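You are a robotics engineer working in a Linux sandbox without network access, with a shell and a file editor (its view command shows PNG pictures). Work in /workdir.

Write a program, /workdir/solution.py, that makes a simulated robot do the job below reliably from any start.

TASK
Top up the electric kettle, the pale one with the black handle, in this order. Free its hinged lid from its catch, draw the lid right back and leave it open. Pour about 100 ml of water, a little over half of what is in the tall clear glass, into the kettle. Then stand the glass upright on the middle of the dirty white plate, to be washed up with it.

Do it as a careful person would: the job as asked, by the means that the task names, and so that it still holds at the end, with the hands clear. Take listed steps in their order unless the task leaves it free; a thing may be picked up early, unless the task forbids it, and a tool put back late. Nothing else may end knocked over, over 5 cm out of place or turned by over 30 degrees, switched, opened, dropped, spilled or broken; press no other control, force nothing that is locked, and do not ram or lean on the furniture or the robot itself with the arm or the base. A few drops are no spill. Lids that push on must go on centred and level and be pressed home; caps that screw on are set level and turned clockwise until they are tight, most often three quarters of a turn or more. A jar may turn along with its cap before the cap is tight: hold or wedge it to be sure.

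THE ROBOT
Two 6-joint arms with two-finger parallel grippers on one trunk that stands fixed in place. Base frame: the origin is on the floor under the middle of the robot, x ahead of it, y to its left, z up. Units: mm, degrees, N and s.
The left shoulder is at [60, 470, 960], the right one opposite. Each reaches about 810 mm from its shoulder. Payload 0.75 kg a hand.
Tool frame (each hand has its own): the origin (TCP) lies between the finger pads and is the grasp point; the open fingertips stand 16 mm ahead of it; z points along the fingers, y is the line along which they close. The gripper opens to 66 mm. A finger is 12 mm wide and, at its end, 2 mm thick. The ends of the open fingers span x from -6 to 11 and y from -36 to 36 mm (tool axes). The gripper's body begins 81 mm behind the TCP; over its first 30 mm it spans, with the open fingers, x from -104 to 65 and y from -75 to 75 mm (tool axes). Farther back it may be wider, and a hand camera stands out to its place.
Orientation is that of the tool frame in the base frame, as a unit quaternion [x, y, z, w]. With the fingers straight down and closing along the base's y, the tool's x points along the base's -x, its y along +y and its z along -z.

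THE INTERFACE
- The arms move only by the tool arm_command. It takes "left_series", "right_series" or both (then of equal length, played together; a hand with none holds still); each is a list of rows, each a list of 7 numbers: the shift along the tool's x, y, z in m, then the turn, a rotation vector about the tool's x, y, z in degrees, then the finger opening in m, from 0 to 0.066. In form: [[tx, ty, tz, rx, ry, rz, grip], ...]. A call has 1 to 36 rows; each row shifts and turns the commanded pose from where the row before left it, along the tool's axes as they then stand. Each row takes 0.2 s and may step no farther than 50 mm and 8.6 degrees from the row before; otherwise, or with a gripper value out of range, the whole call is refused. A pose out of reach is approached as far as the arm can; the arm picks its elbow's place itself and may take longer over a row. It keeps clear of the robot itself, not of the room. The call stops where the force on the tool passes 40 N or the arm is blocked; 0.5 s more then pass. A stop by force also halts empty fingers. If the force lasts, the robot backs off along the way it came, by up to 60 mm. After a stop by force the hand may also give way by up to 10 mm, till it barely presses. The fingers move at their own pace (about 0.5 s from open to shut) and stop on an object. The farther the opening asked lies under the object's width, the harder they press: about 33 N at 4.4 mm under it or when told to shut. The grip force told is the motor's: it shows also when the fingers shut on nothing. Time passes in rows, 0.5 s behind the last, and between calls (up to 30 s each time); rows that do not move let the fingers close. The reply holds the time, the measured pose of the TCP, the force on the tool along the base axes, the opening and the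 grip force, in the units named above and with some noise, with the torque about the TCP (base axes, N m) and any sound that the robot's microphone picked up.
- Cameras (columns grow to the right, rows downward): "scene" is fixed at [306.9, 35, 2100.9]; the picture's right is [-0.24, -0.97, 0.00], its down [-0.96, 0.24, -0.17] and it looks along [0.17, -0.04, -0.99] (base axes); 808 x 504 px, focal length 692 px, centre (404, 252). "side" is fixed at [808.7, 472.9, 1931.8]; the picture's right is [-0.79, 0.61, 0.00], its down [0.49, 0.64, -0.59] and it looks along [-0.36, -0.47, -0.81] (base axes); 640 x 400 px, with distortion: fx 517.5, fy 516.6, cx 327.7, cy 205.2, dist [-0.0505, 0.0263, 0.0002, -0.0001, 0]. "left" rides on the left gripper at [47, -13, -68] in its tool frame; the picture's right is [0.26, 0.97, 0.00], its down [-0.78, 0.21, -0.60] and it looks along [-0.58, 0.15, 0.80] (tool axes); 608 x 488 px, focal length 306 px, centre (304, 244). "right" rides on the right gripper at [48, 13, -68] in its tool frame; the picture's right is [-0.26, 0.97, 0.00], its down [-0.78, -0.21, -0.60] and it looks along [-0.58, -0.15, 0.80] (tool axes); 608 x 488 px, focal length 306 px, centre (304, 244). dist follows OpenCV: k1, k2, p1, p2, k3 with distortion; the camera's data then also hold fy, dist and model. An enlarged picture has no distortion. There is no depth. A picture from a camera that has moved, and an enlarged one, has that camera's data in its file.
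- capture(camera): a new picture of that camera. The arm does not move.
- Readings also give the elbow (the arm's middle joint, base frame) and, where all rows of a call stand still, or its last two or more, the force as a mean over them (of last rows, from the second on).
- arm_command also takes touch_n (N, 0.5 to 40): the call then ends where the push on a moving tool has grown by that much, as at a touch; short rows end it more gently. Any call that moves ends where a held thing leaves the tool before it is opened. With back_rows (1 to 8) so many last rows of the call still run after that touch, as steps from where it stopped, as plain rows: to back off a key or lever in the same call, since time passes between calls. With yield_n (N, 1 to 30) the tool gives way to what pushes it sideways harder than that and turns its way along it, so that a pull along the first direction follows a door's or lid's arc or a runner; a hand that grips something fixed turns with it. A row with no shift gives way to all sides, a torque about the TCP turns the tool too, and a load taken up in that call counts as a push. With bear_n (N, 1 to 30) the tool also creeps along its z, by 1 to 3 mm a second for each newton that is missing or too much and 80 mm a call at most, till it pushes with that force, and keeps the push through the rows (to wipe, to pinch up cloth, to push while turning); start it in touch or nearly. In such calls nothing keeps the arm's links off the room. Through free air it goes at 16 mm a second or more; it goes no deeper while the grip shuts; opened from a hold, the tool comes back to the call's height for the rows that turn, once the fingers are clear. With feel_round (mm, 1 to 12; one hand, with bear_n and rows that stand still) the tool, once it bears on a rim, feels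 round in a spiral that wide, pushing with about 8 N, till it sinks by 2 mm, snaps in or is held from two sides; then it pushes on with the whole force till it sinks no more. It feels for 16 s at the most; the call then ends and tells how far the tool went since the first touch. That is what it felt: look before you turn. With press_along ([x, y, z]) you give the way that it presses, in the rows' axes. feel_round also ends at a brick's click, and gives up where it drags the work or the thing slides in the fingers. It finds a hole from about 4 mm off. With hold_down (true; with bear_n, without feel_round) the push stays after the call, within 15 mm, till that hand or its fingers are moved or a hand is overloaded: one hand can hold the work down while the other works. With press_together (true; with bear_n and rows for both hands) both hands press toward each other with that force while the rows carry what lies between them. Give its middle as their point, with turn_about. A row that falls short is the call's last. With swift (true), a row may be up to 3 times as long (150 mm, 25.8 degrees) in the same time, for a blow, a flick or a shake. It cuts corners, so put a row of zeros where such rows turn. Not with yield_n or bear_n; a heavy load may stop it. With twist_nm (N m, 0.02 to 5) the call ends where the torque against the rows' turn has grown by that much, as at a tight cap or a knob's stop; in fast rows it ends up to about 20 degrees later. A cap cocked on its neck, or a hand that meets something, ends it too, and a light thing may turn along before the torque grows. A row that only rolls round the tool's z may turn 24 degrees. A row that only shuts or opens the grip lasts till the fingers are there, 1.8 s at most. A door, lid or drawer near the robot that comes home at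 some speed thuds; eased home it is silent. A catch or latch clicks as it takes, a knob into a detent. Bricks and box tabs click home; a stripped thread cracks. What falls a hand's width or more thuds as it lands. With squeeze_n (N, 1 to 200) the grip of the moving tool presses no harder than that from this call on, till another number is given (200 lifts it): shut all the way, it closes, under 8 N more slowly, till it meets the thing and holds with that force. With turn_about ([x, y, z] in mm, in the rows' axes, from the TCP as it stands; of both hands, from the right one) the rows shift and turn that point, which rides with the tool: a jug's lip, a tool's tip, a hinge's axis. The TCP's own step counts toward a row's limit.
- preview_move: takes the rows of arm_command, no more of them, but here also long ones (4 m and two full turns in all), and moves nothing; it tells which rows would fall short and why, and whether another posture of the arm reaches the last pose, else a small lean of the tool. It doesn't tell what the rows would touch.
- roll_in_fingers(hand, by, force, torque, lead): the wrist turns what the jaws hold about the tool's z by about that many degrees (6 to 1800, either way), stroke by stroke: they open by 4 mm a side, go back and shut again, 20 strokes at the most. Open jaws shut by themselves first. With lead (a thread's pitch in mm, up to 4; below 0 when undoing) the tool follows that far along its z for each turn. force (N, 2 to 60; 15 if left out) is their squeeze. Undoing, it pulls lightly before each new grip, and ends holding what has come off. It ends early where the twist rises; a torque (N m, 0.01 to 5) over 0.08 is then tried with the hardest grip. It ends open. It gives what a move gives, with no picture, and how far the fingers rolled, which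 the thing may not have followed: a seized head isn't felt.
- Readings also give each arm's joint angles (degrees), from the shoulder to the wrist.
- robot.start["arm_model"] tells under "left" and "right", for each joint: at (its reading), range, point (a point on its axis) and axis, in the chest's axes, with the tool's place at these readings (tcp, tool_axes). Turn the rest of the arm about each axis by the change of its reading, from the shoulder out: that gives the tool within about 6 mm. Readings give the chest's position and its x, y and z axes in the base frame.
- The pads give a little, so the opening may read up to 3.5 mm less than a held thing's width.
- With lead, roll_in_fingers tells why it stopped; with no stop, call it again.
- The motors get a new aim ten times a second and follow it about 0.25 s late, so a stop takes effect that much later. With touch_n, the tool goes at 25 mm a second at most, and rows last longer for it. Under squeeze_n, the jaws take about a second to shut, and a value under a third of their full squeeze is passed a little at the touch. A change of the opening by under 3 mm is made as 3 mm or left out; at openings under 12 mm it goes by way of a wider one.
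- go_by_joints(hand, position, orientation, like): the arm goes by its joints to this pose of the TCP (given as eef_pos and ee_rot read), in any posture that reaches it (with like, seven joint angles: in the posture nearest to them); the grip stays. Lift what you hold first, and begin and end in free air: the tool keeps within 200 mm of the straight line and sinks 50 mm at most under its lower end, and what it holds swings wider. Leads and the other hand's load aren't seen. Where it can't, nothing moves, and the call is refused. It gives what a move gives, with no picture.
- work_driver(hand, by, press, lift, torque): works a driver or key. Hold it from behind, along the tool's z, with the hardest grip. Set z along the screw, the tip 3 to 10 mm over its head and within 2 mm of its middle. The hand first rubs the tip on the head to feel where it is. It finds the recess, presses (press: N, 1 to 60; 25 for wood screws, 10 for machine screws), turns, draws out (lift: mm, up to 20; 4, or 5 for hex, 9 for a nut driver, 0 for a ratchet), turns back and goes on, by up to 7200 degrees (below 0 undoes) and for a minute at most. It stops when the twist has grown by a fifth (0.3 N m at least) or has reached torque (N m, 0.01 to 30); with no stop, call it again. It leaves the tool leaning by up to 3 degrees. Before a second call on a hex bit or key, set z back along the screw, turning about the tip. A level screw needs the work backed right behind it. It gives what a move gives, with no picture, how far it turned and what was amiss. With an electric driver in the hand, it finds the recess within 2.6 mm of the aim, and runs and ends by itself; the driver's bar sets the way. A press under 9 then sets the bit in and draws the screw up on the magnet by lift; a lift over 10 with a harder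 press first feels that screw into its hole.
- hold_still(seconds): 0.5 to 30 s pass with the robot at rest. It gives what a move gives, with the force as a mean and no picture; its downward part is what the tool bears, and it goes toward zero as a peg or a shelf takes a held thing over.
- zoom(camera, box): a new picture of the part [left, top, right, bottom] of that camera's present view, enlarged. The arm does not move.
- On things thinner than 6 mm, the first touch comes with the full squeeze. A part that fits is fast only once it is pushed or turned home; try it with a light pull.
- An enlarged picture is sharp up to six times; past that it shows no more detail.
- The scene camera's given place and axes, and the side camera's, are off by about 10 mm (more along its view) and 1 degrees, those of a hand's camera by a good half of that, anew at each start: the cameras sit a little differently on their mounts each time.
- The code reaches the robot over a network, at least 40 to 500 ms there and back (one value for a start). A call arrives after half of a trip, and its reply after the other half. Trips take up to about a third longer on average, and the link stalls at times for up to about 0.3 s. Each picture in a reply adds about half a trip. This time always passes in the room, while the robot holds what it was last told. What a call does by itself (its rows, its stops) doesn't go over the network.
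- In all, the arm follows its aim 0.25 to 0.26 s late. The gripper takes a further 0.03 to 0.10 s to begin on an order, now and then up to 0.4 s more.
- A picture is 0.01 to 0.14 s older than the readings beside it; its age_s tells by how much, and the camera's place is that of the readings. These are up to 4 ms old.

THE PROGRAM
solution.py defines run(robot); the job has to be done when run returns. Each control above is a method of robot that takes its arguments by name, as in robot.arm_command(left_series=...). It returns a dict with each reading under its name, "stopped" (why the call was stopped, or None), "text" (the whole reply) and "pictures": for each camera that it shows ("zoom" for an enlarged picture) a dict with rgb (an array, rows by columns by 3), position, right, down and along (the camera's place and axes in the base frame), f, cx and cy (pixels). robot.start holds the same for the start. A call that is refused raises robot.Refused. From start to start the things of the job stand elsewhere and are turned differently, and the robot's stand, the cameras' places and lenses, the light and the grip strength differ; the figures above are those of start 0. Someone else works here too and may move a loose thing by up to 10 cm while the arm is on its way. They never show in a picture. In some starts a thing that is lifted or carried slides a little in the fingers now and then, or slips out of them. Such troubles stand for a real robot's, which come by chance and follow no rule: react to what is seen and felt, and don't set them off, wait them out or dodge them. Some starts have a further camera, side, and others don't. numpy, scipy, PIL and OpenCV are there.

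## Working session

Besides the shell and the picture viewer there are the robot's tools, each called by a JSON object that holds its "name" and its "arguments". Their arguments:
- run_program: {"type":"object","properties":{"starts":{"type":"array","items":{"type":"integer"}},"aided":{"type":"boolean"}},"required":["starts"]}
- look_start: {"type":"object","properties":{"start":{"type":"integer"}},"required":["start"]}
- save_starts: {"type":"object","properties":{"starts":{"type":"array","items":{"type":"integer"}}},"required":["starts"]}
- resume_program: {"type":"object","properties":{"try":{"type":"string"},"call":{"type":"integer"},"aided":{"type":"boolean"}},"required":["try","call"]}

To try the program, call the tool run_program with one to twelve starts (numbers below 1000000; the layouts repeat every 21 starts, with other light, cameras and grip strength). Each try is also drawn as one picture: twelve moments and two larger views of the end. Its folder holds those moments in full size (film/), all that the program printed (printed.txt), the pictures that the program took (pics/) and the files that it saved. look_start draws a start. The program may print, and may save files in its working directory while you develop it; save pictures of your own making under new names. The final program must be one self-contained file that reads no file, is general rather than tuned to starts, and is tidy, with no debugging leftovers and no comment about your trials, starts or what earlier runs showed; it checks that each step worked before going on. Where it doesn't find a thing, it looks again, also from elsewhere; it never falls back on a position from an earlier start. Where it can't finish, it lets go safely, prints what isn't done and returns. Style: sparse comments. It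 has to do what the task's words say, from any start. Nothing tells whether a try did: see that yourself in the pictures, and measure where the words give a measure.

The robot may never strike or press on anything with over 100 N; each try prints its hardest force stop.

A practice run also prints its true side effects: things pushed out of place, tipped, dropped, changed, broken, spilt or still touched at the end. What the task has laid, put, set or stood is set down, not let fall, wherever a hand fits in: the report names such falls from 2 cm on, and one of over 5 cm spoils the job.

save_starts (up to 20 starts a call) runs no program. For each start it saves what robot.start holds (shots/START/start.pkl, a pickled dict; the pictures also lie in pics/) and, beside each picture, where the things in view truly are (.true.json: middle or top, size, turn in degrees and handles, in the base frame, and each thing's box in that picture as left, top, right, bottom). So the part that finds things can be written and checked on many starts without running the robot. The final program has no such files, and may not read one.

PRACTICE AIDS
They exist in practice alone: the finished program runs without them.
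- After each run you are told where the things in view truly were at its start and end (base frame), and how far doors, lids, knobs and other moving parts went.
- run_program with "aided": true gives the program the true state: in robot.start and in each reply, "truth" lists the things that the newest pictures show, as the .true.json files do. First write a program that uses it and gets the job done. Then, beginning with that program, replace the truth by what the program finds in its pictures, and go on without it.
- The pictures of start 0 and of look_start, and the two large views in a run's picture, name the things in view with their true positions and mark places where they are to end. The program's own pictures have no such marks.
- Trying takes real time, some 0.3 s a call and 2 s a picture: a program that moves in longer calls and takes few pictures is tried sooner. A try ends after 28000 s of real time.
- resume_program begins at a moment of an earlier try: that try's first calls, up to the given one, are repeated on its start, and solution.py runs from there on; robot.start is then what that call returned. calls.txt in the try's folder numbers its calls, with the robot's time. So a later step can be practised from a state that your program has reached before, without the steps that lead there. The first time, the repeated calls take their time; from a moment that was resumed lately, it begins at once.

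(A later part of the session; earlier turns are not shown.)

```bash
cd /workdir; cat src/b_see.py
```

```text
# ---------------------------------------------------------------- matching outlines in pictures

K = 6   # points to a stroke of an outline


class View:
    """A picture with the place and axes of its camera."""

    def __init__(self, picture):
        self.rgb = np.asarray(picture['rgb'])[..., :3]
        self.f = picture['f']
        self.centre = np.array([picture['cx'], picture['cy']])
        self.eye = np.array(picture['position'], float)
        self.axes = np.array([picture[k] for k in ('right', 'down', 'along')], float).T
        self.clear = np.ones(self.rgb.shape[:2], np.float32)
        self.blurs = {}

    def pixels(self, d):
        return d[..., :2] / np.maximum(d[..., 2:], 5) * self.f + self.centre

    def project(self, points):
        return self.pixels((points - self.eye) @ self.axes)

    def on_counter(self, pose, height):
        """A pose slid to the counter along the line of sight to a height in the thing."""
        sight = pose[:3] + height * UP - self.eye
        return np.r_[pose[:3] + sight * (COUNTER - pose[2]) / sight[2], pose[3:]]

    def hide(self, points):
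        cv2.fillConvexPoly(self.clear, cv2.convexHull(self.project(points).astype(np.int32)), 0)

    def blurred(self, sigma):
        if sigma not in self.blurs:
            self.blurs[sigma] = np.log(cv2.GaussianBlur(self.rgb.astype(np.float32), (0, 0), sigma) + 15)
        return self.blurs[sigma]

    def plain(self):
        rough = cv2.GaussianBlur(np.abs((self.blurred(1) - self.blurred(3)).mean(-1)), (0, 0), 2)
        return 1 / (1 + (rough / 0.025) ** 2)

    def grain(self):
        """The direction of edges however faint, as vectors at twice the angle of their normals."""
        gx, gy = (cv2.Sobel(self.blurred(0.8), cv2.CV_32F, *order, scale=1 / 8) for order in ((1, 0), (0, 1)))
        parts = cv2.GaussianBlur(np.stack([gx * gx - gy * gy, 2 * gx * gy, gx * gx + gy * gy], -1).mean(2), (0, 0), 1)
        return parts[..., :2] / (parts[..., 2:] + 4e-6)

    def scales(self, pose, mm):
        """Blurs from that many mm at the thing down to a pixel."""
        first = max(1.5, mm * self.f / np.linalg.norm(pose[:3] + 100 * UP - self.eye))
        return [round(s, 1) for s in np.geomspace(first, 1, 2 + int(np.log2(first)))]

    def across(self, uv, sigma):
        """Mean log colours left of, on and right of each stroke."""
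        t = unit(uv[..., -1:, :] - uv[..., :1, :])
        n = np.stack([-t[..., 1], t[..., 0]], -1) * (1.3 * sigma + 0.3)
        return [np.einsum('mgkc->mgc', sample(self.blurred(sigma), uv + s * n)) / K for s in (-1, 0, 1)]

    def edge_strength(self, uv, sigma):
        """How well each stroke lies on a step or a thin line, from 0 to 1; hidden ones count as plain."""
        a, b, c = self.across(uv, sigma)
        e = np.sqrt(np.einsum('mgc->mg', (a - c) ** 2 + 0.6 * (a + c - 2 * b) ** 2) / 3)
        shown = sample(self.clear, uv[:, :, K // 2], cv2.BORDER_CONSTANT)
        return shown * e / (e + 0.15) + 0.3 * (1 - shown)

    def shade(self, x, points, sigma):
        return sample(self.blurred(sigma), self.project(x[:, None, :3] + points)).mean(1)


def sample(image, uv, border=cv2.BORDER_REPLICATE):
    grid = (uv.reshape(len(uv), -1, 2) - 0.5).astype(np.float32)
    return cv2.remap(image, grid, None, cv2.INTER_LINEAR, borderMode=border).reshape(uv.shape[:-1] + image.shape[2:])


def steps(a, b, strokes):
    return a + (b - a) * (np.arange(strokes * K).reshape(strokes, K) + 0.5) / (strokes * K)


def ring(r, z, strokes, half=np.pi):
    t = steps(-half, half, strokes)
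    return xyz(r * np.cos(t), r * np.sin(t), z)


def flanks(eye, radius, low, high, strokes):
    """The two side edges of an upright cone, seen from each eye."""
    cos = radius(eye[:, 2]) / np.hypot(eye[:, 0], eye[:, 1]).clip(1e-6)
    t = np.arctan2(eye[:, 1], eye[:, 0])[:, None] + np.arccos(cos.clip(-1, 1))[:, None] * [-1, 1]
    t, z = t[:, :, None, None], steps(low, high, strokes)
    sides = xyz(radius(z) * np.cos(t), radius(z) * np.sin(t), z)
    return sides.reshape(len(eye), -1, K, 3), (np.abs(cos) < 1)[:, None]


def facing(eye, strokes, rise=0.115):
    mid = strokes[..., K // 2, :]
    return ((unit(mid * [1, 1, 0]) + rise * UP) * (eye[:, None] - mid)).sum(-1) > 0


def gather(eye, *parts):
    strokes = [np.broadcast_to(s, (len(eye),) + s.shape[-3:]) for s, _ in parts]
    weights = [np.broadcast_to(w, s.shape[:2]) for s, (_, w) in zip(strokes, parts)]
    return np.concatenate(strokes, 1), np.concatenate(weights, 1).astype(float)


def glass_outline(eye, x):
    floor, foot = ring(29.7, 14.2, 16), ring(28.8, 1, 12)
    return gather(eye, flanks(eye, glass_radius, 15, 148, 9), (ring(30.7, 149.2, 16), 1),
                  (floor, 1.5 * facing(eye, floor)), (foot, 0.4 * facing(eye, foot)))


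def held_outline(eye, x):
    """From close by, the inner wall shows too above the water."""
    return gather(eye, glass_outline(eye, x), flanks(eye, lambda z: glass_radius(z) - GLASS_WALL, 95, 140, 3))


def plate_outline(eye, x):
    return gather(eye, (ring(134, 24, 36), 1))


def body_outline(eye, x):
    base = ring(78.2, 18, 10)
    return gather(eye, flanks(eye, kettle_radius, 25, 165, 3), (base, facing(eye, base)), (ring(58, 194, 10), 1))


def spouted(strokes):
    grow = 1 + 0.336 * (1 - np.abs(np.arctan2(strokes[..., 1], -strokes[..., 0])) / 0.59).clip(0) ** 1.8
    return strokes * xyz(grow, grow, 1)


def past_body(eye, strokes):
    mid = strokes[..., K // 2, :]
    p = mid[:, :, None] + unit(eye[:, None] - mid)[:, :, None] * np.array([[10], [30], [60], [100], [150]])
    return ~((np.hypot(p[..., 0], p[..., 1]) < kettle_radius(p[..., 2]) - 2) & (p[..., 2] < RIM - 1)).any(-1)


def kettle_outline(eye, x):
    lid, shut = x[:, 6], x[:, 6:7] < 8
    lid_eye = swing(eye[:, None], -lid)[:, 0]
    base, band, rim = ring(78.2, 18, 20), spouted(ring(58.3, 192.4, 24)), spouted(ring(58.4, RIM, 24))
    edge, front = ring(58, 199.6, 14, 2.39), xyz(-42.5, steps(-35, 35, 4), 198.5)
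    to_eye = unit(lid_eye - KNOB)
    wide = unit(np.cross(UP, to_eye))
    tall = np.cross(to_eye, wide) * np.sqrt(4.2 ** 2 + (11.2 ** 2 - 4.2 ** 2) * to_eye[:, 2:] ** 2)
    t = steps(0, 2 * np.pi, 8)[..., None]
    knob = KNOB + 11.2 * wide[:, None, None] * np.cos(t) + tall[:, None, None] * np.sin(t)
    run = np.diff(HANDLE, axis=0)
    bar = HANDLE[:-1, None] + run[:, None] * steps(0, 1, 1)[..., None]
    out = 11 * unit(np.cross(run, eye[:, None] - HANDLE[1:]))[:, :, None]
    bar = np.concatenate([bar + out, bar - out], 1)
    return gather(
        eye, flanks(eye, kettle_radius, 25, 165, 6), (base, facing(eye, base)), (band, facing(eye, band)),
        (rim, np.where(rim[:, K // 2, 0] < -44, 1, 0.6 * ~shut) * ~facing(eye, rim, -0.3)),
        (swing(edge[None], lid), ~shut | ~facing(lid_eye, edge, -0.3)), (swing(front[None], lid), 1),
        (swing(knob, lid), 0.7 * (lid_eye[:, 2:] > 190)), (bar, past_body(eye, bar)))


def body_shade(view, x, sigma):
    d = view.eye - x[:, :3]
    t, z = np.arctan2(d[:, 1:2], d[:, :1]) + np.tile([-0.9, -0.3, 0.3, 0.9], 2), np.repeat([70, 140], 4)
    return view.shade(x, xyz(kettle_radius(z) * np.cos(t), kettle_radius(z) * np.sin(t), z), sigma)


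def kettle_colours(view, x, sigma):
    """A pale body under a dark top."""
    dark = view.shade(x, ring(35, 198, 2).reshape(-1, 3), sigma)
    return 0.3 * (body_shade(view, x, sigma).min(1) - dark.max(1)).clip(-0.5, 0.7)


def dark_parts(view, x, sigma):
    """Lid and handle are dark and plain, unlike the speckled counter."""
    R = spin(x[:, 3:6])
    bar = np.broadcast_to((HANDLE[1:6] + HANDLE[2:7]) / 2, (len(x), 5, 3))
    shown = past_body(np.einsum('mji,mj->mi', R, view.eye - x[:, :3]), np.repeat(bar[:, :, None], K, 2))
    uv = view.project(x[:, None, :3] + np.concatenate([swing(ring(30, 203, 1), x[:, 6]), bar], 1) @ R.transpose(0, 2, 1))
    darker = body_shade(view, x, sigma).mean(1)[:, None] - sample(view.blurred(sigma), uv).mean(-1)
    fit = (2 * darker - 0.8).clip(0, 1) * (0.3 + 0.7 * sample(view.plain, uv)) - 0.4
    return 0.15 * (fit * sample(view.clear, uv, cv2.BORDER_CONSTANT) * np.c_[np.ones((len(x), K)), shown]).mean(1)


def plate_colours(view, x, sigma):
    """A white dish with a stain, on the dark counter."""
    white, around, stain = (view.shade(x, ring(r, z, 4).reshape(-1, 3), sigma) for r, z in ((105, 18), (160, 0), (20, 6)))
    return 0.3 * (white.min(1) - around.max(1)).clip(-0.5, 0.7) + 0.2 * (white.min(1) - stain[:, 2]).clip(0, 0.3)


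def far_rim(eye, x):
    return gather(eye, (ring(30.7, 149.2, 24, 1.9) @ rz(bearing(-eye[0])).T, 1))


def rim_grain(view, x, sigma):
    """The glass's rim is faint among bright highlights, but the picture's grain runs along it."""
    uv, _ = drawn(view, far_rim, x)
    u, v = np.moveaxis(unit(uv[..., -1:, :] - uv[..., :1, :]), -1, 0)
    along = (sample(view.grain, uv, cv2.BORDER_CONSTANT) * np.stack([v * v - u * u, -2 * u * v], -1)).sum(-1)
    return 0.18 * (along.clip(0) ** 6).mean((1, 2))


def drawn(view, outline, x):
    """Pixels and weights of an outline's strokes for each pose in x."""
    R = spin(x[:, 3:6])
    eye = np.einsum('mji,mj->mi', R, view.eye - x[:, :3])
    strokes, weight = outline(eye, x)
    d = (strokes.reshape(len(x), -1, 3) - eye[:, None]) @ (R.transpose(0, 2, 1) @ view.axes)
    return view.pixels(d).reshape(strokes.shape[:3] + (2,)), weight


def matcher(view, outline, extra=None):
    def score(x, sigma):
        uv, weight = drawn(view, outline, x)
        value = (view.edge_strength(uv, sigma) * weight).sum(1) / weight.sum(1).clip(1e-6)
        return value + extra(view, x, sigma) if extra else value
    return score


def sharpness(view, outline, pose):
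    """How much better the outline lies where it is than a few pixels aside."""
    uv, weight = drawn(view, outline, pose[None])
    t = np.linspace(0, 2 * np.pi, 12, endpoint=False)
    aside = view.edge_strength(uv + 9 * np.stack([np.cos(t), np.sin(t)], 1)[:, None, None], 1).mean(0)
    shown = weight[0] * sample(view.clear, uv[:, :, K // 2], cv2.BORDER_CONSTANT)[0]
    return float(((view.edge_strength(uv, 1)[0] - aside) * shown).sum() / max(shown.sum(), 0.4 * weight.sum(), 1))


def peaks(score, x, sigma, count, gap):
    """The best rows of x that lie apart from each other."""
    value = np.concatenate([score(x[i:i + 800], sigma) for i in range(0, len(x), 800)])
    out = []
    while len(out) < count and np.isfinite(value.max()):
        out.append(x[value.argmax()])
        value[np.linalg.norm(x - out[-1], axis=1) < gap] = -np.inf
    return out


def climb(score, seeds, spread, sigmas, count=160):
    """Cross-entropy search from each seed through ever sharper pictures; gives the best pose and its score."""
    free = np.flatnonzero(spread)
    spread = np.array(spread, float)[free]
    share = np.log(count // 10 + 0.5) - np.log(np.arange(count // 10) + 1)
    share /= share.sum()
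    fits = []
    for seed in seeds:
        x, cov = np.array(seed, float), np.eye(len(free))
        for sigma in np.repeat(sigmas, 4):
            d = RNG.standard_normal((count, len(free))) @ np.linalg.cholesky(cov).T
            tries = np.tile(x, (count, 1))
            tries[:, free] += d * spread
            value = score(tries, sigma) - 0.002 * (((tries - seed)[:, free] / spread) ** 2).sum(1)
            best = np.argsort(-value)[:len(share)]
            x = share @ tries[best]
            cov = 0.3 * cov + 0.7 * (d[best].T * share) @ d[best] + 1e-7 * np.eye(len(free))
        fits.append((x, float(score(x[None], sigmas[-1])[0])))
    return max(fits, key=lambda fit: fit[1])


def spots(centre, reach, step):
    t = np.arange(-reach, reach + 0.1, step)
    dx, dy = (a.ravel() for a in np.meshgrid(t, t))
    x = np.tile(np.array(centre, float), (len(dx), 1))
    x[:, :2] += np.stack([dx, dy], 1)
    return x[np.hypot(dx, dy) <= reach + 0.1]


def find_plate(view, near, reach, rise):
    score, sigmas = matcher(view, plate_outline, plate_colours), view.scales(near, 7)
    return climb(score, peaks(score, spots(near, reach, 9), sigmas[0], 3, 40), [6, 6, rise, 0, 0, 0], sigmas, 80)


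def find_body(view, near, reach):
    score, sigmas = matcher(view, body_outline, kettle_colours), view.scales(near, 4.5)
    return climb(score, peaks(score, spots(near, reach, 7), sigmas[0], 4, 40), [5, 5, 4, 0, 0, 0, 0], sigmas, 80)


def fit_kettle(view, near, rise):
    score = matcher(view, kettle_outline)
    return climb(score, [near] * 3, [4, 4, rise, 0, 0, 3, 4 * (near[6] > 0)], view.scales(near, 2.5))[0]


def find_kettle(view, body, rise):
    """The kettle's pose from the rough place of its body, whichever way it is turned, open or shut."""
    score, sigmas = matcher(view, kettle_outline, dark_parts), view.scales(body, 2.5)
    fits = []
    for lid in (0, LID_OPEN):
        grid = body + list(itertools.product((-3, 0, 3), (-3, 0, 3), (-4, 0, 4), [0], [0], range(0, 360, 6), [lid]))
        fits += [climb(score, [seed], [3, 3, rise, 0, 0, 4, 4 * (lid > 0)], sigmas, 120)
                 for seed in peaks(score, grid, sigmas[0], 7, 18)]
    return fit_kettle(view, max(fits, key=lambda fit: fit[1])[0], rise)


def alike(a, b):
    """Whether two poses of the kettle agree."""
    return apart(a, b) < 45 and abs((a[5] - b[5] + 180) % 360 - 180) < 15 and abs(a[6] - b[6]) < 20


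def likeness(then, now, points):
    """Correlation of the fine detail in two pictures of a fixed camera, within the outline of points."""
    inside = cv2.fillConvexPoly(np.zeros_like(now.clear), cv2.convexHull(now.project(points).astype(np.int32)), 1) > 0
    a, b = ((view.blurred(1) - view.blurred(3)).mean(-1)[inside] for view in (then, now))
    return float(np.corrcoef(a, b)[0, 1])


def find_glass(view, near, reach, free):
    score, sigmas = matcher(view, glass_outline), view.scales(near, 2)
    x = spots(near, reach, 3)
    x = x[free(x[:, :3])]
    if not len(x):
        return near
    return climb(score, peaks(score, x, sigmas[0], 8, 10), [2.5, 2.5, 3.5, 0, 0, 0], sigmas, 100)[0]


def fit_held_glass(view, near, grip, between):
    """The pose of the glass in the fingers, from where it last sat; between is the line along which they close."""
    score, axis = matcher(view, held_outline, rim_grain), spin(near[3:]) @ UP
    between = unit(between - axis * (between @ axis))
    frame = np.array([axis, between, np.cross(axis, between)])

    def poses(x):
        turn = x[:, 3:] @ frame[1:]
        return np.c_[grip + np.einsum('mij,mj->mi', spin(turn), near[:3] - grip + x[:, :3] @ frame), near[3:] + turn]

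    def likely(x, sigma):
        return score(poses(x), sigma) - 0.003 * np.log1p((x / [4, 1, 4, 1.5, 1]) ** 2) @ [2, 1, 1, 1, 1] - (x[:, 0] < -61)

    grid = np.array(list(itertools.product(np.arange(-60, 12, 1.5), [0], range(-9, 10, 3), range(-12, 13, 4), [0])))
    seeds = [np.zeros(5)] + peaks(likely, grid, 2, 6, 5)
    return poses(climb(likely, seeds, [1.5, 0.7, 2, 2, 0.7], (2, 1.3, 1))[0][None])[0]


LEVELS = np.arange(22, 118, 0.25)


def level_outline(eye, x):
    line = ring(30.3, 0, 36)
    return gather(eye, (line, facing(eye, line, 0)))


def level_scores(view, glass):
    """For each height in an upright glass, how well the water's edge fits there."""
    x = np.pad(glass[:3] + LEVELS[:, None] * spin(glass[3:])[:, 2], ((0, 0), (0, 3)))
    return matcher(view, level_outline)(x, 1)


# ---------------------------------------------------------------- where a hand camera truly is

def nominal_mount(side):
    along = unit(np.array([-0.576, 0.154 * side, 0.803]))
    right = unit(np.cross(along, UP))
    return np.array([47.2, -12.7 * side, -67.8]), np.stack([right, np.cross(along, right), along], 1)


def finger_points(points, opening):
    """Points given from one finger's pad, on both fingers in the tool frame."""
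    return [(np.array(points, float) + [0, opening / 2, 0]) * [1, s, 1] for s in (1, -1)]


def finger_edges(opening):
    out = []
    for ends, strokes in (([(-1.6, 0, 16), (-21.3, 5.4, -40)], 8), ([(8.55, 0, 16), (-1.6, 0, 16)], 2),
                          ([(14.6, 14.9, -14), (8.55, 2, 16)], 6)):
        for (a, b), way in zip(finger_points(ends, opening), (1, -1)):
            out.append(a + (b - a) * steps(0.05, 0.95, strokes)[:, ::way, None])
    return np.concatenate(out)


def fit_mount(views, side):
    """Place and axes of a hand's camera in the tool frame, from the dark fingers' outlines, and the score."""
    eye, axes = nominal_mount(side)

    def score(x, sigma):
        total = 0
        for view, opening in views:
            d = finger_edges(opening).reshape(-1, 3) - (eye + x[:, :3] @ axes.T)[:, None]
            uv = view.pixels(d @ (spin(x[:, 3:]) @ axes)).reshape(len(x), -1, K, 2)
            inside, _, outside = view.across(uv, sigma)
            step = (np.exp(outside) - np.exp(inside)).mean(-1)
            total = total + (step / (np.abs(step) + 50)).mean(1)
        return total / len(views)

    t = np.arange(-12, 12.1, 1.5)
    grid = np.pad(np.stack(np.meshgrid(t, t, 2 * t), -1).reshape(-1, 3), ((0, 0), (0, 3)))
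    x, value = climb(score, peaks(score, grid, 4, 5, 5), [1.5, 1.5, 3, 0.35, 0.35, 0.35], (3, 1.8, 1, 0.7))
    return (eye + axes @ x[:3], spin(x[3:]) @ axes), value


def thin_lines(view):
    """Pixels on thin bright lines, with the lines' directions."""
    g = np.log(view.rgb[..., 2].astype(np.float32) + 12)
    gx, gy, xx, xy, yy = (ndi.gaussian_filter(g, 1.3, order=o) for o in ((0, 1), (1, 0), (0, 2), (1, 1), (2, 0)))
    half, angle = np.hypot((xx - yy) / 2, xy), 0.5 * np.arctan2(-2 * xy, yy - xx)
    bend, nx, ny = (xx + yy) / 2 - half, np.cos(angle), np.sin(angle)
    t = -(gx * nx + gy * ny) / np.minimum(bend, -1e-9)
    on = (bend < -0.008) & (np.abs(bend + 2 * half) < -0.45 * bend) & (np.abs(t * nx) < 0.5) & (np.abs(t * ny) < 0.5)
    on &= (ndi.minimum_filter(g, 9) > np.log(47)) & (view.clear > 0)
    v, u = np.nonzero(on)
    return np.stack([u + (t * nx)[on], v + (t * ny)[on]], 1) + 0.5, np.stack([-ny[on], nx[on]], 1)


def fit_tiles(view):
    """From the wall's diagonal 100 mm tiles: the turn that sets the camera's axes right, and the wall's x."""
    diagonals = np.array([[0, 1, 1], [0, 1, -1]]) / np.sqrt(2)
    uv, run = thin_lines(view)
    ray = unit(np.c_[(uv - view.centre) / view.f, np.ones(len(uv))] @ view.axes.T)
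    plane = unit(np.cross(ray, run @ view.axes[:, :2].T))
    miss = np.abs(plane @ diagonals.T) / np.sqrt(1.0001 - (ray @ diagonals.T) ** 2)
    keep = (miss.min(1) < 0.25) & (ray[:, 0] > 0.4) & (ray[:, 2] > -0.45)
    ray, family = ray[keep], miss.argmin(1)[keep]
    if len(ray) < 300:
        return None
    across = diagonals[1 - family]

    # The right turn makes both families of joints periodic on the wall.
    t = np.arange(-9, 9.1, 1.5)
    turns = np.stack(np.meshgrid(t, t, t), -1).reshape(-1, 3)
    turns = spin(turns[np.linalg.norm(turns, axis=1) < 10.6])
    few = slice(None, None, max(1, len(ray) // 1200))
    r = ray[few] @ turns.transpose(0, 2, 1)
    bins = np.round((r * across[few]).sum(2) / r[..., 0] * 128).astype(int) % 1024
    bins += 1024 * family[few] + 2048 * np.arange(len(turns))[:, None]
    rates = np.fft.rfftfreq(1024, 1 / 128)
    band = (rates > 3.2) & (rates < 12.5)
    waves = np.fft.rfft(np.bincount(bins.ravel(), minlength=2048 * len(turns)).reshape(-1, 2, 1024))[..., band]
    power = np.sqrt(np.abs(waves)).sum(1) / rates[band] ** 0.05
    i, j = np.unravel_index(power.argmax(), power.shape)
    E, rate, phase = turns[i], rates[band][j], -np.angle(waves[i, :, j]) / (2 * np.pi)

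    for k in range(24):
        r = ray @ E.T
        w = (r * across).sum(1) / r[:, 0]
        slope = (across - w[:, None] * [1, 0, 0]) / r[:, :1]
        px = view.f / rate / np.linalg.norm(slope, axis=1)
        off = ((w * rate - phase[family] + 0.5) % 1 - 0.5) * px
        J = np.c_[np.cross(r, slope) * rate, w, family - 1, -family] * px[:, None]
        weight = (1 - (off / max(1.4, 8 * 0.8 ** k)) ** 2).clip(0) ** 2
        H = J.T @ (J * weight[:, None]) + 1e-6 * np.eye(6)
        d = -np.linalg.solve(H, J.T @ (weight * off))
        E, rate, phase = spin(np.degrees(d[:3])) @ E, rate + d[3], phase + d[4:]
    hits = np.bincount(family[np.abs(off) < 1], minlength=2)
    doubt = np.degrees(np.sqrt(np.diag(np.linalg.inv(H))[:3].max()))
    if hits.min() < 120 or hits.sum() < 0.2 * len(ray) or doubt > 0.3 or not 3 < rate < 13:
        return None
    return E, view.eye[0] + 100 * rate
```

```bash
cd /workdir; cat src/c_arm.py
```

```text
# ---------------------------------------------------------------- room to move

def cylinder_gap(p, radius, top):
    side, above = np.hypot(p[..., 0], p[..., 1]) - radius, p[..., 2] - top
    return np.hypot(side.clip(0), above.clip(0)) + np.maximum(side, above).clip(None, 0)


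def rod_gap(p, a, b, radius):
    t = (((p - a) @ (b - a)) / ((b - a) @ (b - a))).clip(0, 1)
    return np.linalg.norm(p - a - t[..., None] * (b - a), axis=-1) - radius


def lid_gap(p, angle):
    p = swing(p, -np.asarray(angle, float))
    r = np.hypot(p[..., 0], p[..., 1])
    out = np.maximum(r - 58, -43 - p[..., 0])
    off = np.maximum(p[..., 2] - 209 + 7 * (r.clip(0, 58) / 58) ** 2, RIM - p[..., 2])
    return np.hypot(out.clip(0), off.clip(0)) + np.maximum(out, off).clip(None, 0)


class Room:
    """What is known of the things, and how far points are from them."""

    def __init__(self):
        self.kettle = self.glass = self.plate = self.wall = None
        self.held = False

    def in_kettle(self, points):
        return (points - self.kettle[:3]) @ rz(self.kettle[5])

    def kettle_gap(self, points, lid=None):
        p = self.in_kettle(points)
        lid = [self.kettle[6]] if lid is None else lid
        switch = rz(-62)[:, 0]
        rods = [(HANDLE[0], HANDLE[2], 12), (HANDLE[2], HANDLE[3], 12), (HANDLE[3], HANDLE[5], 12),
                (HANDLE[5], HANDLE[7], 16), (xyz(-52, 0, 165), xyz(-64, 0, 184), 15),
                (80 * switch + 22 * UP, 108 * switch + 22 * UP, 17)]
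        gaps = [cylinder_gap(p, kettle_radius(p[..., 2].clip(0, RIM)), RIM), lid_gap(p, lid)]
        return np.min(gaps + [rod_gap(p, *rod) for rod in rods], 0)

    def in_sight(self, eye, target):
        if self.kettle is None or apart(target, self.kettle) < 60:
            return True
        return self.kettle_gap(np.linspace(eye, target, 20)[None]).min() > 22

    def front(self):
        """The least x at which the glass stands safely on the counter."""
        return self.wall - 675

    def glass_gap(self, feet):
        return self.gap((feet + 20 * UP)[None], ('glass', 'counter'))[0] - 32

    def gap(self, points, skip=(), lid=None):
        """Distance of points (M, N, 3) from all that must not be touched."""
        x, y, z = np.moveaxis(points, -1, 0)
        gaps = [SIDE_WALL - y]
        if 'counter' not in skip:
            gaps.append(z - COUNTER)
        if self.wall:
            gaps += [np.maximum(self.wall - 300 - x, z - 1150), np.maximum(self.wall - 370 - x, 1390 - z)]
        if self.kettle is None:
            gaps.append(np.maximum(230 - x, z - COUNTER - 235))
        else:
            gaps.append(self.kettle_gap(points, lid))
            if lid is None:
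                knob = swing(KNOB[None, None], [self.kettle[6]])
                gaps.append(np.linalg.norm(self.in_kettle(points) - knob, axis=-1) - 13)
        if self.plate is not None and 'plate' not in skip:
            gaps.append(cylinder_gap(points - self.plate[:3], 135, 25))
        if not self.held and 'glass' not in skip:
            if self.glass is None:
                gaps.append(np.maximum(250 - x, z - COUNTER - GLASS_TOP))
            else:
                gaps.append(cylinder_gap(points - self.glass[:3], 32, GLASS_TOP))
        return np.min(gaps, 0)


# ---------------------------------------------------------------- arms

UPPER_ARM, FOREARM, HAND, KINK = 305.9, 300.0, 200.0, 11.3
JOINT_MIN = np.array([-120, -95, 34, -165, -98, -168])
JOINT_MAX = np.array([120, 66, 168, 165, 119, 168])
PARKED = np.array([0, -44, 112, 0, 45, 0.0])
FACING_WALL = np.array([PARKED, [-5, -46, 120, 82, 36, 21], [-5, -46, 120, -82, 36, -21], [0, -30, 74, 0, 88, 0]])
HAND_BALLS = np.array(
    [(x, y, -87, 17) for x in (-12, 6) for y in range(-60, 61, 24)]
    + [(48, 8, -76, 21), (48, -8, -76, 21), (38, 0, -102, 22), (-85, 0, -113, 35), (-50, 0, -118, 20)]
    + [(0, 0, z, 42) for z in (-125, -150, -175, -200)], float)
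FINGER = [(x, y, z) for z, xs, ys in ((16, (-1.6, 8.6), (0, 2)), (6, (-5, 11), (1, 6)), (-6, (-9, 14), (2, 11)),
                                      (-22, (-15, 18), (4, 18)), (-40, (-21, 23), (5, 25)), (-58, (-27, 27), (5, 28)))
          for x in xs for y in ys]
FINGER_COVER = [(-4, -1.5, 18), (11, -1.5, 18), (11, 4, 18), (-4, 4, 18), (-27, 5, -50), (-27, 33, -50),
                (21, 2, -25), (19, 23, -25), (22, 5, -45), (22, 33, -45)]


class Arm:
    def __init__(self, robot, name, room):
        self.robot, self.name, self.room = robot, name, room
        self.side = 1 if name == 'left' else -1
        self.shoulder = np.array([60, 470 * self.side, 960.0])
        self.signs = np.array([-self.side, 1, 1, -self.side, 1, -self.side])
        self.mount = nominal_mount(self.side)
        self.offset = np.zeros(6)   # the joints' true angles less their readings
        self.load = None            # the held glass's foot and axis in the tool frame
        self.grip = WIDE
        self.strength = 1077.0
        self.calibrated, self.lost = False, True
        self.lead = np.zeros(3)     # how far the big joints are sent on against their friction
        self.note(robot.start)
        self.rest()

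    def note(self, reply):
        read = np.delete(reply[self.name + '_joint angles'], 2) * self.signs
        self.reading = np.array(reply[self.name + '_eef_pos']), Rot.from_quat(reply[self.name + '_ee_rot']).as_matrix()
        self.q = read + self.offset
        p, self.R = self.links(self.q)[:2]
        self.p = p + self.reading[0] - self.links(read)[0]
        self.opening = reply[self.name + '_opening']
        if reply['stopped'] or 'out of reach' in reply['text']:
            self.give_up(reply['stopped'] or 'out of reach')
        if self.load is not None and self.opening < 48:
            self.room.glass = np.r_[self.p[:2], COUNTER, 0, 0, 0]
            self.load, self.room.held = None, False
            raise Trouble('the glass has left the fingers')

    def give_up(self, why):
        self.rest()
        self.lost = True
        raise Trouble(f'the {self.name} arm did not get there: {why}')

    def rest(self):
        self.goal, self.sent, self.posture = (self.p, self.R), self.reading, self.q

    def links(self, q):
        R = rz(q[0])
        elbow = self.shoulder + R @ ry(q[1] + KINK)[:, 2] * UPPER_ARM
        R = R @ ry(q[1] + q[2])
        wrist = elbow + R[:, 2] * FOREARM
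        R = R @ rz(q[3]) @ ry(q[4]) @ rz(q[5])
        return wrist + R[:, 2] * HAND, R, elbow, wrist

    def solve(self, p, R, near):
        """The posture for a pose that is nearest to a given one, within the arm's limits or not."""
        w = p - R[:, 2] * HAND - self.shoulder
        bend = np.arccos(((w @ w - UPPER_ARM ** 2 - FOREARM ** 2) / (2 * UPPER_ARM * FOREARM)).clip(-1, 1))
        lean = np.arctan2(np.hypot(w[0], w[1]), w[2])
        lean -= np.arctan2(FOREARM * np.sin(bend), UPPER_ARM + FOREARM * np.cos(bend))
        lean, bend = np.degrees([lean, bend])
        M = (rz(bearing(w)) @ ry(lean + bend)).T @ R
        q4 = bearing(M[:, 2]) if np.hypot(M[0, 2], M[1, 2]) > 0.01 else near[3]
        q4 = near[3] + (q4 - near[3] + 90) % 180 - 90
        M = rz(q4).T @ M
        return np.array([bearing(w), lean - KINK, bend + KINK, q4, bearing(M[[2, 0], 2]), bearing(M[1, [1, 0]])])

    def allowed(self, q):
        """Within the joints' ranges, with the wrist well ahead of the shoulder's axis."""
        ahead = np.sin(np.radians([q[1] + KINK, q[1] + q[2]])) @ [UPPER_ARM, FOREARM]
        return ahead > 60 and (q - self.offset > JOINT_MIN).all() and (q - self.offset < JOINT_MAX).all()

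    def joints(self, p, R, near):
        q = self.solve(p, R, near)
        return q if self.allowed(q) else None

    def usual(self, p, R):
        """The posture for a pose with the wrist bent the way that leads to all others without a flip."""
        q = self.solve(p, R, PARKED)
        return self.solve(p, R, q - [0, 0, 0, 180 * np.sign(q[3]), 0, 0]) if q[4] < 0 and abs(q[3]) > 5 else q

    def trace(self, poses, near=None):
        """Postures along a path of poses; None if it is out of reach or the wrist would whip round."""
        out, near = [], self.usual(*poses[0]) if near is None else near
        for p, R in poses:
            q = self.joints(p, R, near)
            if q is None or (out and np.abs(q - near).max() > 32):
                return None
            out.append(q)
            near = q
        return np.array(out)

    def stretch(self, postures):
        """A cost for working near the end of the reach."""
        return ((62 - postures[:, 2].min()).clip(0) / 10) ** 2

    def strain(self, postures):
        """The shoulder's load at each posture with the full glass, as a share of what it surely raises."""
        def moment(q):
            p, _, elbow, wrist = self.links(q)
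            return np.dot([0.74, 0.8, 0.85], np.array([p, elbow, wrist]) - self.shoulder) @ rz(q[0])[:, 0]
        return np.array([moment(q) for q in postures]) / self.strength

    def tilt(self):
        return float(np.degrees(np.arccos((self.R @ self.load[1])[2].clip(-1, 1))))

    def holds_well(self):
        foot, axis = self.load
        return -foot @ axis < 92 and axis @ GRIP_AXIS > np.cos(np.radians(12))

    def glass_points(self):
        foot, axis = self.load
        t = np.linspace(0, 2 * np.pi, 10, endpoint=False)[:, None]
        side = unit(np.cross(axis, UP))
        hoop = 32 * (side * np.cos(t) + np.cross(axis, side) * np.sin(t))
        return np.concatenate([foot + h * axis + hoop for h in np.linspace(0, GLASS_TOP, 9)])

    def room_left(self, postures, skip=(), lid=None, opening=None, fingers=True):
        """The least gap to the room at each posture."""
        p, R, elbow, wrist = (np.array(a) for a in zip(*map(self.links, postures)))
        balls = HAND_BALLS
        if fingers:
            tips = np.concatenate(finger_points(FINGER, self.opening if opening is None else opening))
            balls = np.r_[balls, np.c_[tips, np.ones(len(tips))]]
        if self.load is not None and 'load' not in skip:
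            skin = self.glass_points()
            balls = np.r_[balls, np.c_[skin, np.ones(len(skin))]]
        hand = p[:, None] + balls[:, :3] @ R.transpose(0, 2, 1)
        forearm = elbow[:, None] + (wrist - elbow)[:, None] * np.linspace(0, 0.85, 6)[:, None]
        behind_elbow = np.array([[self.shoulder + rz(q[0]) @ ry(q[1])[:, 2] * 300] for q in postures])
        radii = np.r_[balls[:, 3], np.full(6, 44), 32]
        to_room = self.room.gap(np.concatenate([hand, forearm, behind_elbow], 1), skip, lid) - radii
        to_base = cylinder_gap(hand - self.shoulder, 85, 70) - balls[:, 3]
        return np.minimum(to_room.min(1), to_base.min(1))

    def give(self, q):
        """By how much weight and friction hold the three big joints off their aims."""
        reach, laden = apart(self.links(q)[3], self.shoulder) / 1000, self.load is not None
        return (np.array([0, 0.1 - 3.9 * reach - 0.55 * laden, -0.28 - 0.37 * laden]),
                np.array([0.12, 0.42 + 1.45 * reach, 0.43]))

    def order(self, q):
        """The pose to ask for so that the arm comes to a posture."""
        weight, friction = self.give(q)
        turn, self.posture = (q - self.posture)[:3], q
        want = (self.lead + 12 * turn).clip(np.minimum(self.lead, -friction), np.maximum(self.lead, friction))
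        self.lead = want + (want.clip(-friction, friction) - want) * (np.abs(turn) / 6).clip(0, 1)
        return self.links(q - self.offset + np.pad(weight + self.lead, (0, 3)))[:2]

    def rows_to(self, q):
        (p0, R0), self.sent = self.sent, self.order(q)
        shift, turn = self.sent[0] - p0, turn_of(R0.T @ self.sent[1])
        n = 1 + int(max(np.linalg.norm(shift) / 48, np.linalg.norm(turn) / 8.4))
        return [np.r_[shift @ R0 @ spin(turn * i / n) / n / 1000, turn / n, self.grip / 1000].tolist() for i in range(n)]

    def send(self, poses, **options):
        """One row to a pose, or more, turning the joints evenly, where the hand or the forearm has far to go."""
        rows, self.posture = [], self.solve(*self.goal, self.q)
        for p, R in poses:
            q = self.solve(p, R, self.posture)
            size = max(np.linalg.norm(p - self.goal[0]) / 40, np.linalg.norm(turn_of(R.T @ self.goal[1])) / 7.5,
                       abs(q[3] - self.posture[3]) / 15)
            for posture in np.linspace(self.posture, q, 2 + int(size))[1:]:
                rows += self.rows_to(posture)
            self.goal = p, R
        for i in range(0, len(rows), 36):
            self.note(self.robot.arm_command(**{self.name + '_series': rows[i:i + 36]}, **options))
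        if np.linalg.norm(self.goal[0] - self.p) > 70:
            self.give_up('it is held back')

    def follow(self, poses, mm=20.0, degrees=5.0):
        """Move through poses, easing in and out, by about mm and degrees a row at most."""
        poses = [self.goal] + list(poses)
        legs = [(a, b[0] - a[0], turn_of(a[1].T @ b[1])) for a, b in zip(poses, poses[1:])]
        size = np.array([max(np.linalg.norm(d) / mm, np.linalg.norm(r) / degrees, 1e-6) for _, d, r in legs])
        pace = np.ones(int(np.ceil(size.sum())) + 2)
        pace[[0, -1]] = 0.35
        ends, rows = np.cumsum(size), []
        for s in np.cumsum(pace) / pace.sum() * ends[-1]:
            i = min(np.searchsorted(ends, s), len(legs) - 1)
            (p, R), d, r = legs[i]
            part = 1 - (ends[i] - s) / size[i]
            rows.append((p + d * part, R @ spin(r * part)))
        self.send(rows)

    def settle(self, within=3.0):
        """In free air, make up for what is left of the joints' give."""
        for _ in range(4):
            off = np.linalg.norm(self.goal[0] - self.p)
            if off > 25:
                raise Trouble(f'the {self.name} hand is not where it was sent')
            if off < within:
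                return
            miss = (self.solve(self.goal[0], self.R, self.q) - self.solve(self.p, self.R, self.q))[:3]
            miss *= np.abs(miss) > [0.08, 0.2, 0.2]
            friction = self.give(self.q)[1]
            back = (miss != 0) & (self.lead * np.sign(miss) < 0.3 * friction)
            self.lead = np.where(back, 0.5 * friction * np.sign(miss), self.lead + 0.6 * miss)
            self.send([self.goal])

    def set_grip(self, opening, **options):
        self.grip = opening
        self.send([self.goal] * 3, **options)

    def wait(self, seconds):
        self.send([self.goal] * round(seconds / 0.2))

    def regain(self):
        """At the start and after a stop the motors' aim is unknown: set it anew, a little higher."""
        for lift in (12, 6, 20):
            self.rest()
            goal = self.p + lift * UP, self.R
            q = self.solve(*goal, self.q)
            p, R = self.order(q)
            with contextlib.suppress(self.robot.Refused):
                reply = self.robot.go_by_joints(hand=self.name, position=p.tolist(), orientation=Rot.from_matrix(R).as_quat().tolist(),
                                                like=np.insert((q - self.offset) * self.signs, 2, 0).tolist())
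                self.goal, self.sent, self.lost = goal, (p, R), False
                return self.note(reply)
        self.rest()

    def back_off(self):
        """Open the fingers and, where they are close to something, draw them straight back."""
        self.set_grip(WIDE, squeeze_n=200)
        (p, R), gap = self.goal, self.room_left([self.q])[0]
        for back in (75, 50, 25) if gap < 25 else ():
            qs = self.trace([(p - R[:, 2] * t, R) for t in np.linspace(0, back, 4)], self.q)
            if qs is not None and self.room_left(qs[-1:])[0] > gap:
                return self.follow([(p - R[:, 2] * back, R)], 10)

    def route(self, goal):
        """Postures to pass on a free way to a goal."""
        start = self.q
        ends = self.room_left([start, goal])

        def free(marks):
            if not all(map(self.allowed, marks[1:-1])):
                return False
            qs = np.concatenate([np.linspace(a, b, 2 + int(np.abs(b - a).max() / 3)) for a, b in zip(marks, marks[1:])])
            tcp = np.array([self.links(q)[0] for q in qs])
            need = np.min([end - 3 + 0.2 * np.linalg.norm(tcp - at, axis=1) for end, at in zip(ends, tcp[[0, -1]])], 0)
            return (self.room_left(qs) > np.minimum(need, 35)).all()

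        def drawn_back(q, lift, scatter=0):
            q = q - lift * np.array([0, 1, -0.3, 0, 0, 0]) + RNG.normal(0, scatter, 6)
            return np.r_[q[:4], max(q[4], min(start[4], goal[4], 20)), q[5]]

        ways = [[]] + [way for lift in (10, 20, 35) for way in (
            [drawn_back(start, lift)], [drawn_back(goal, lift)], [drawn_back(start, lift), drawn_back(goal, lift)])]
        ways += [[PARKED]] + [[drawn_back(q, 15, 14) for q in (start, goal)] for _ in range(300)]
        for way in ways:
            if free([start] + way + [goal]):
                return way + [goal]
        raise Trouble(f'the {self.name} arm has no free way')

    def travel(self, goal, way=None):
        """Take the empty hand to a posture, turning all joints evenly from each mark to the next."""
        for attempt in range(4):
            start = self.solve(*self.goal, self.q)
            if np.abs(goal - start).max() < 1.5:
                return
            marks, poses, way = [start] + (way or self.route(goal)), [], None
            for a, b in zip(marks, marks[1:]):
                rows = 2 + int(max(np.abs(b - a).max() / 5, np.linalg.norm(self.links(b)[0] - self.links(a)[0]) / 25))
                t = np.linspace(0, 1, rows + 1)[1:, None]
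                poses += [self.links(q)[:2] for q in a + (b - a) * t * t * (3 - 2 * t)]
            self.send(poses)
        raise Trouble(f'the {self.name} wrist has turned over')

    def look(self, at_load=False):
        """A picture from the hand, with the camera's true place and axes, and what blocks its view marked."""
        self.send([self.goal])
        view = View(self.robot.capture(camera=self.name)['pictures'][self.name])
        view.eye, view.axes = self.p + self.R @ self.mount[0], self.R @ self.mount[1]
        for finger in finger_points(FINGER_COVER, self.opening):
            view.hide(self.p + finger @ self.R.T)
        if self.load is not None and not at_load:
            view.hide(self.p + self.glass_points() @ self.R.T)
        return view

    def facing_wall(self, postures):
        for yaw in (0, -10, -20):
            for q in postures:
                self.travel(np.r_[(q[0] + yaw) * self.side, q[1:]])
                yield

    def find_mount(self):
        """Find how the camera sits on the hand, from the dark fingers before the bright wall."""
        self.travel(PARKED)
        self.set_grip(30)
        views = [(self.look(), self.opening)]
        self.set_grip(WIDE)
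        for _ in self.facing_wall([PARKED]):
            views.append((self.look(), self.opening))
            self.mount, value = fit_mount(views, self.side)
            if value > 0.42:
                break
        if value < 0.3:
            raise Trouble(f'the {self.name} camera does not show the fingers')

    def find_offsets(self):
        """Find by how much the joints' readings err, from the tiles on the wall."""
        def misses(x):
            offset, cant = np.insert(x[:5], 1, 0), spin([*x[5:], 0])
            return np.array([turn_of(R.T @ self.links(read + offset)[1] @ cant) for read, R, _ in seen])

        seen, x = [], np.zeros(7)
        for _ in self.facing_wall(FACING_WALL):
            tiles = fit_tiles(self.look())
            if tiles is None:
                continue
            seen.append((self.q - self.offset, tiles[0] @ self.R, tiles[1]))
            x = least_squares(lambda x: np.r_[misses(x).ravel() / 0.4, x / [2, 3, 8, 5, 8, 0.8, 0.8]], x, loss='soft_l1').x
            change = np.insert(x[:5], 1, 0) - self.offset
            self.offset, self.q = self.offset + change, self.q + change
            self.goal = self.links(self.posture + change)[:2]
            good = np.linalg.norm(misses(x), axis=1) < 1
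            if good.sum() == len(FACING_WALL):
                break
        if len(seen) < 3 or good.sum() < 3:
            raise Trouble(f'the {self.name} camera does not show the tiles')
        self.mount = tuple(spin([*x[5:], 0]) @ part for part in self.mount)
        self.room.wall = np.median([row[2] for row in seen])

    def calibrate(self):
        if self.lost:
            self.regain()
        if not self.calibrated:
            self.find_mount()
            self.find_offsets()
            self.calibrated = True

    def upright(self, p, axis, swerve=0.0):
        """The pose at p that sets an axis of the tool upright, the fingers swerving from straight out."""
        return p, aim(bearing(p - self.shoulder) + swerve, np.degrees(np.arcsin(-axis[2])), bearing([-axis[0], axis[1]]))

    def viewpoints(self, target, distance, dip):
        """Free postures, best first, whose camera has a clear view down at a target, below the fingertips."""
        for farther, steeper, swerve in itertools.product((1, 0.8, 1.25, 1.6, 0.65), (0, 12, -10), (0, -20, 20, -40, 40)):
            R = aim(bearing(target - self.shoulder) + swerve, dip + steeper + 16)
            eye = target - aim(bearing(target - self.shoulder) + swerve, dip + steeper)[:, 2] * distance * farther
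            q = self.joints(eye - R @ (self.mount[0] * [1, 0, 1]), R, PARKED)
            if q is not None and q[2] > 45 and self.room_left([q])[0] > 28 and self.room.in_sight(eye, target):
                yield q
```

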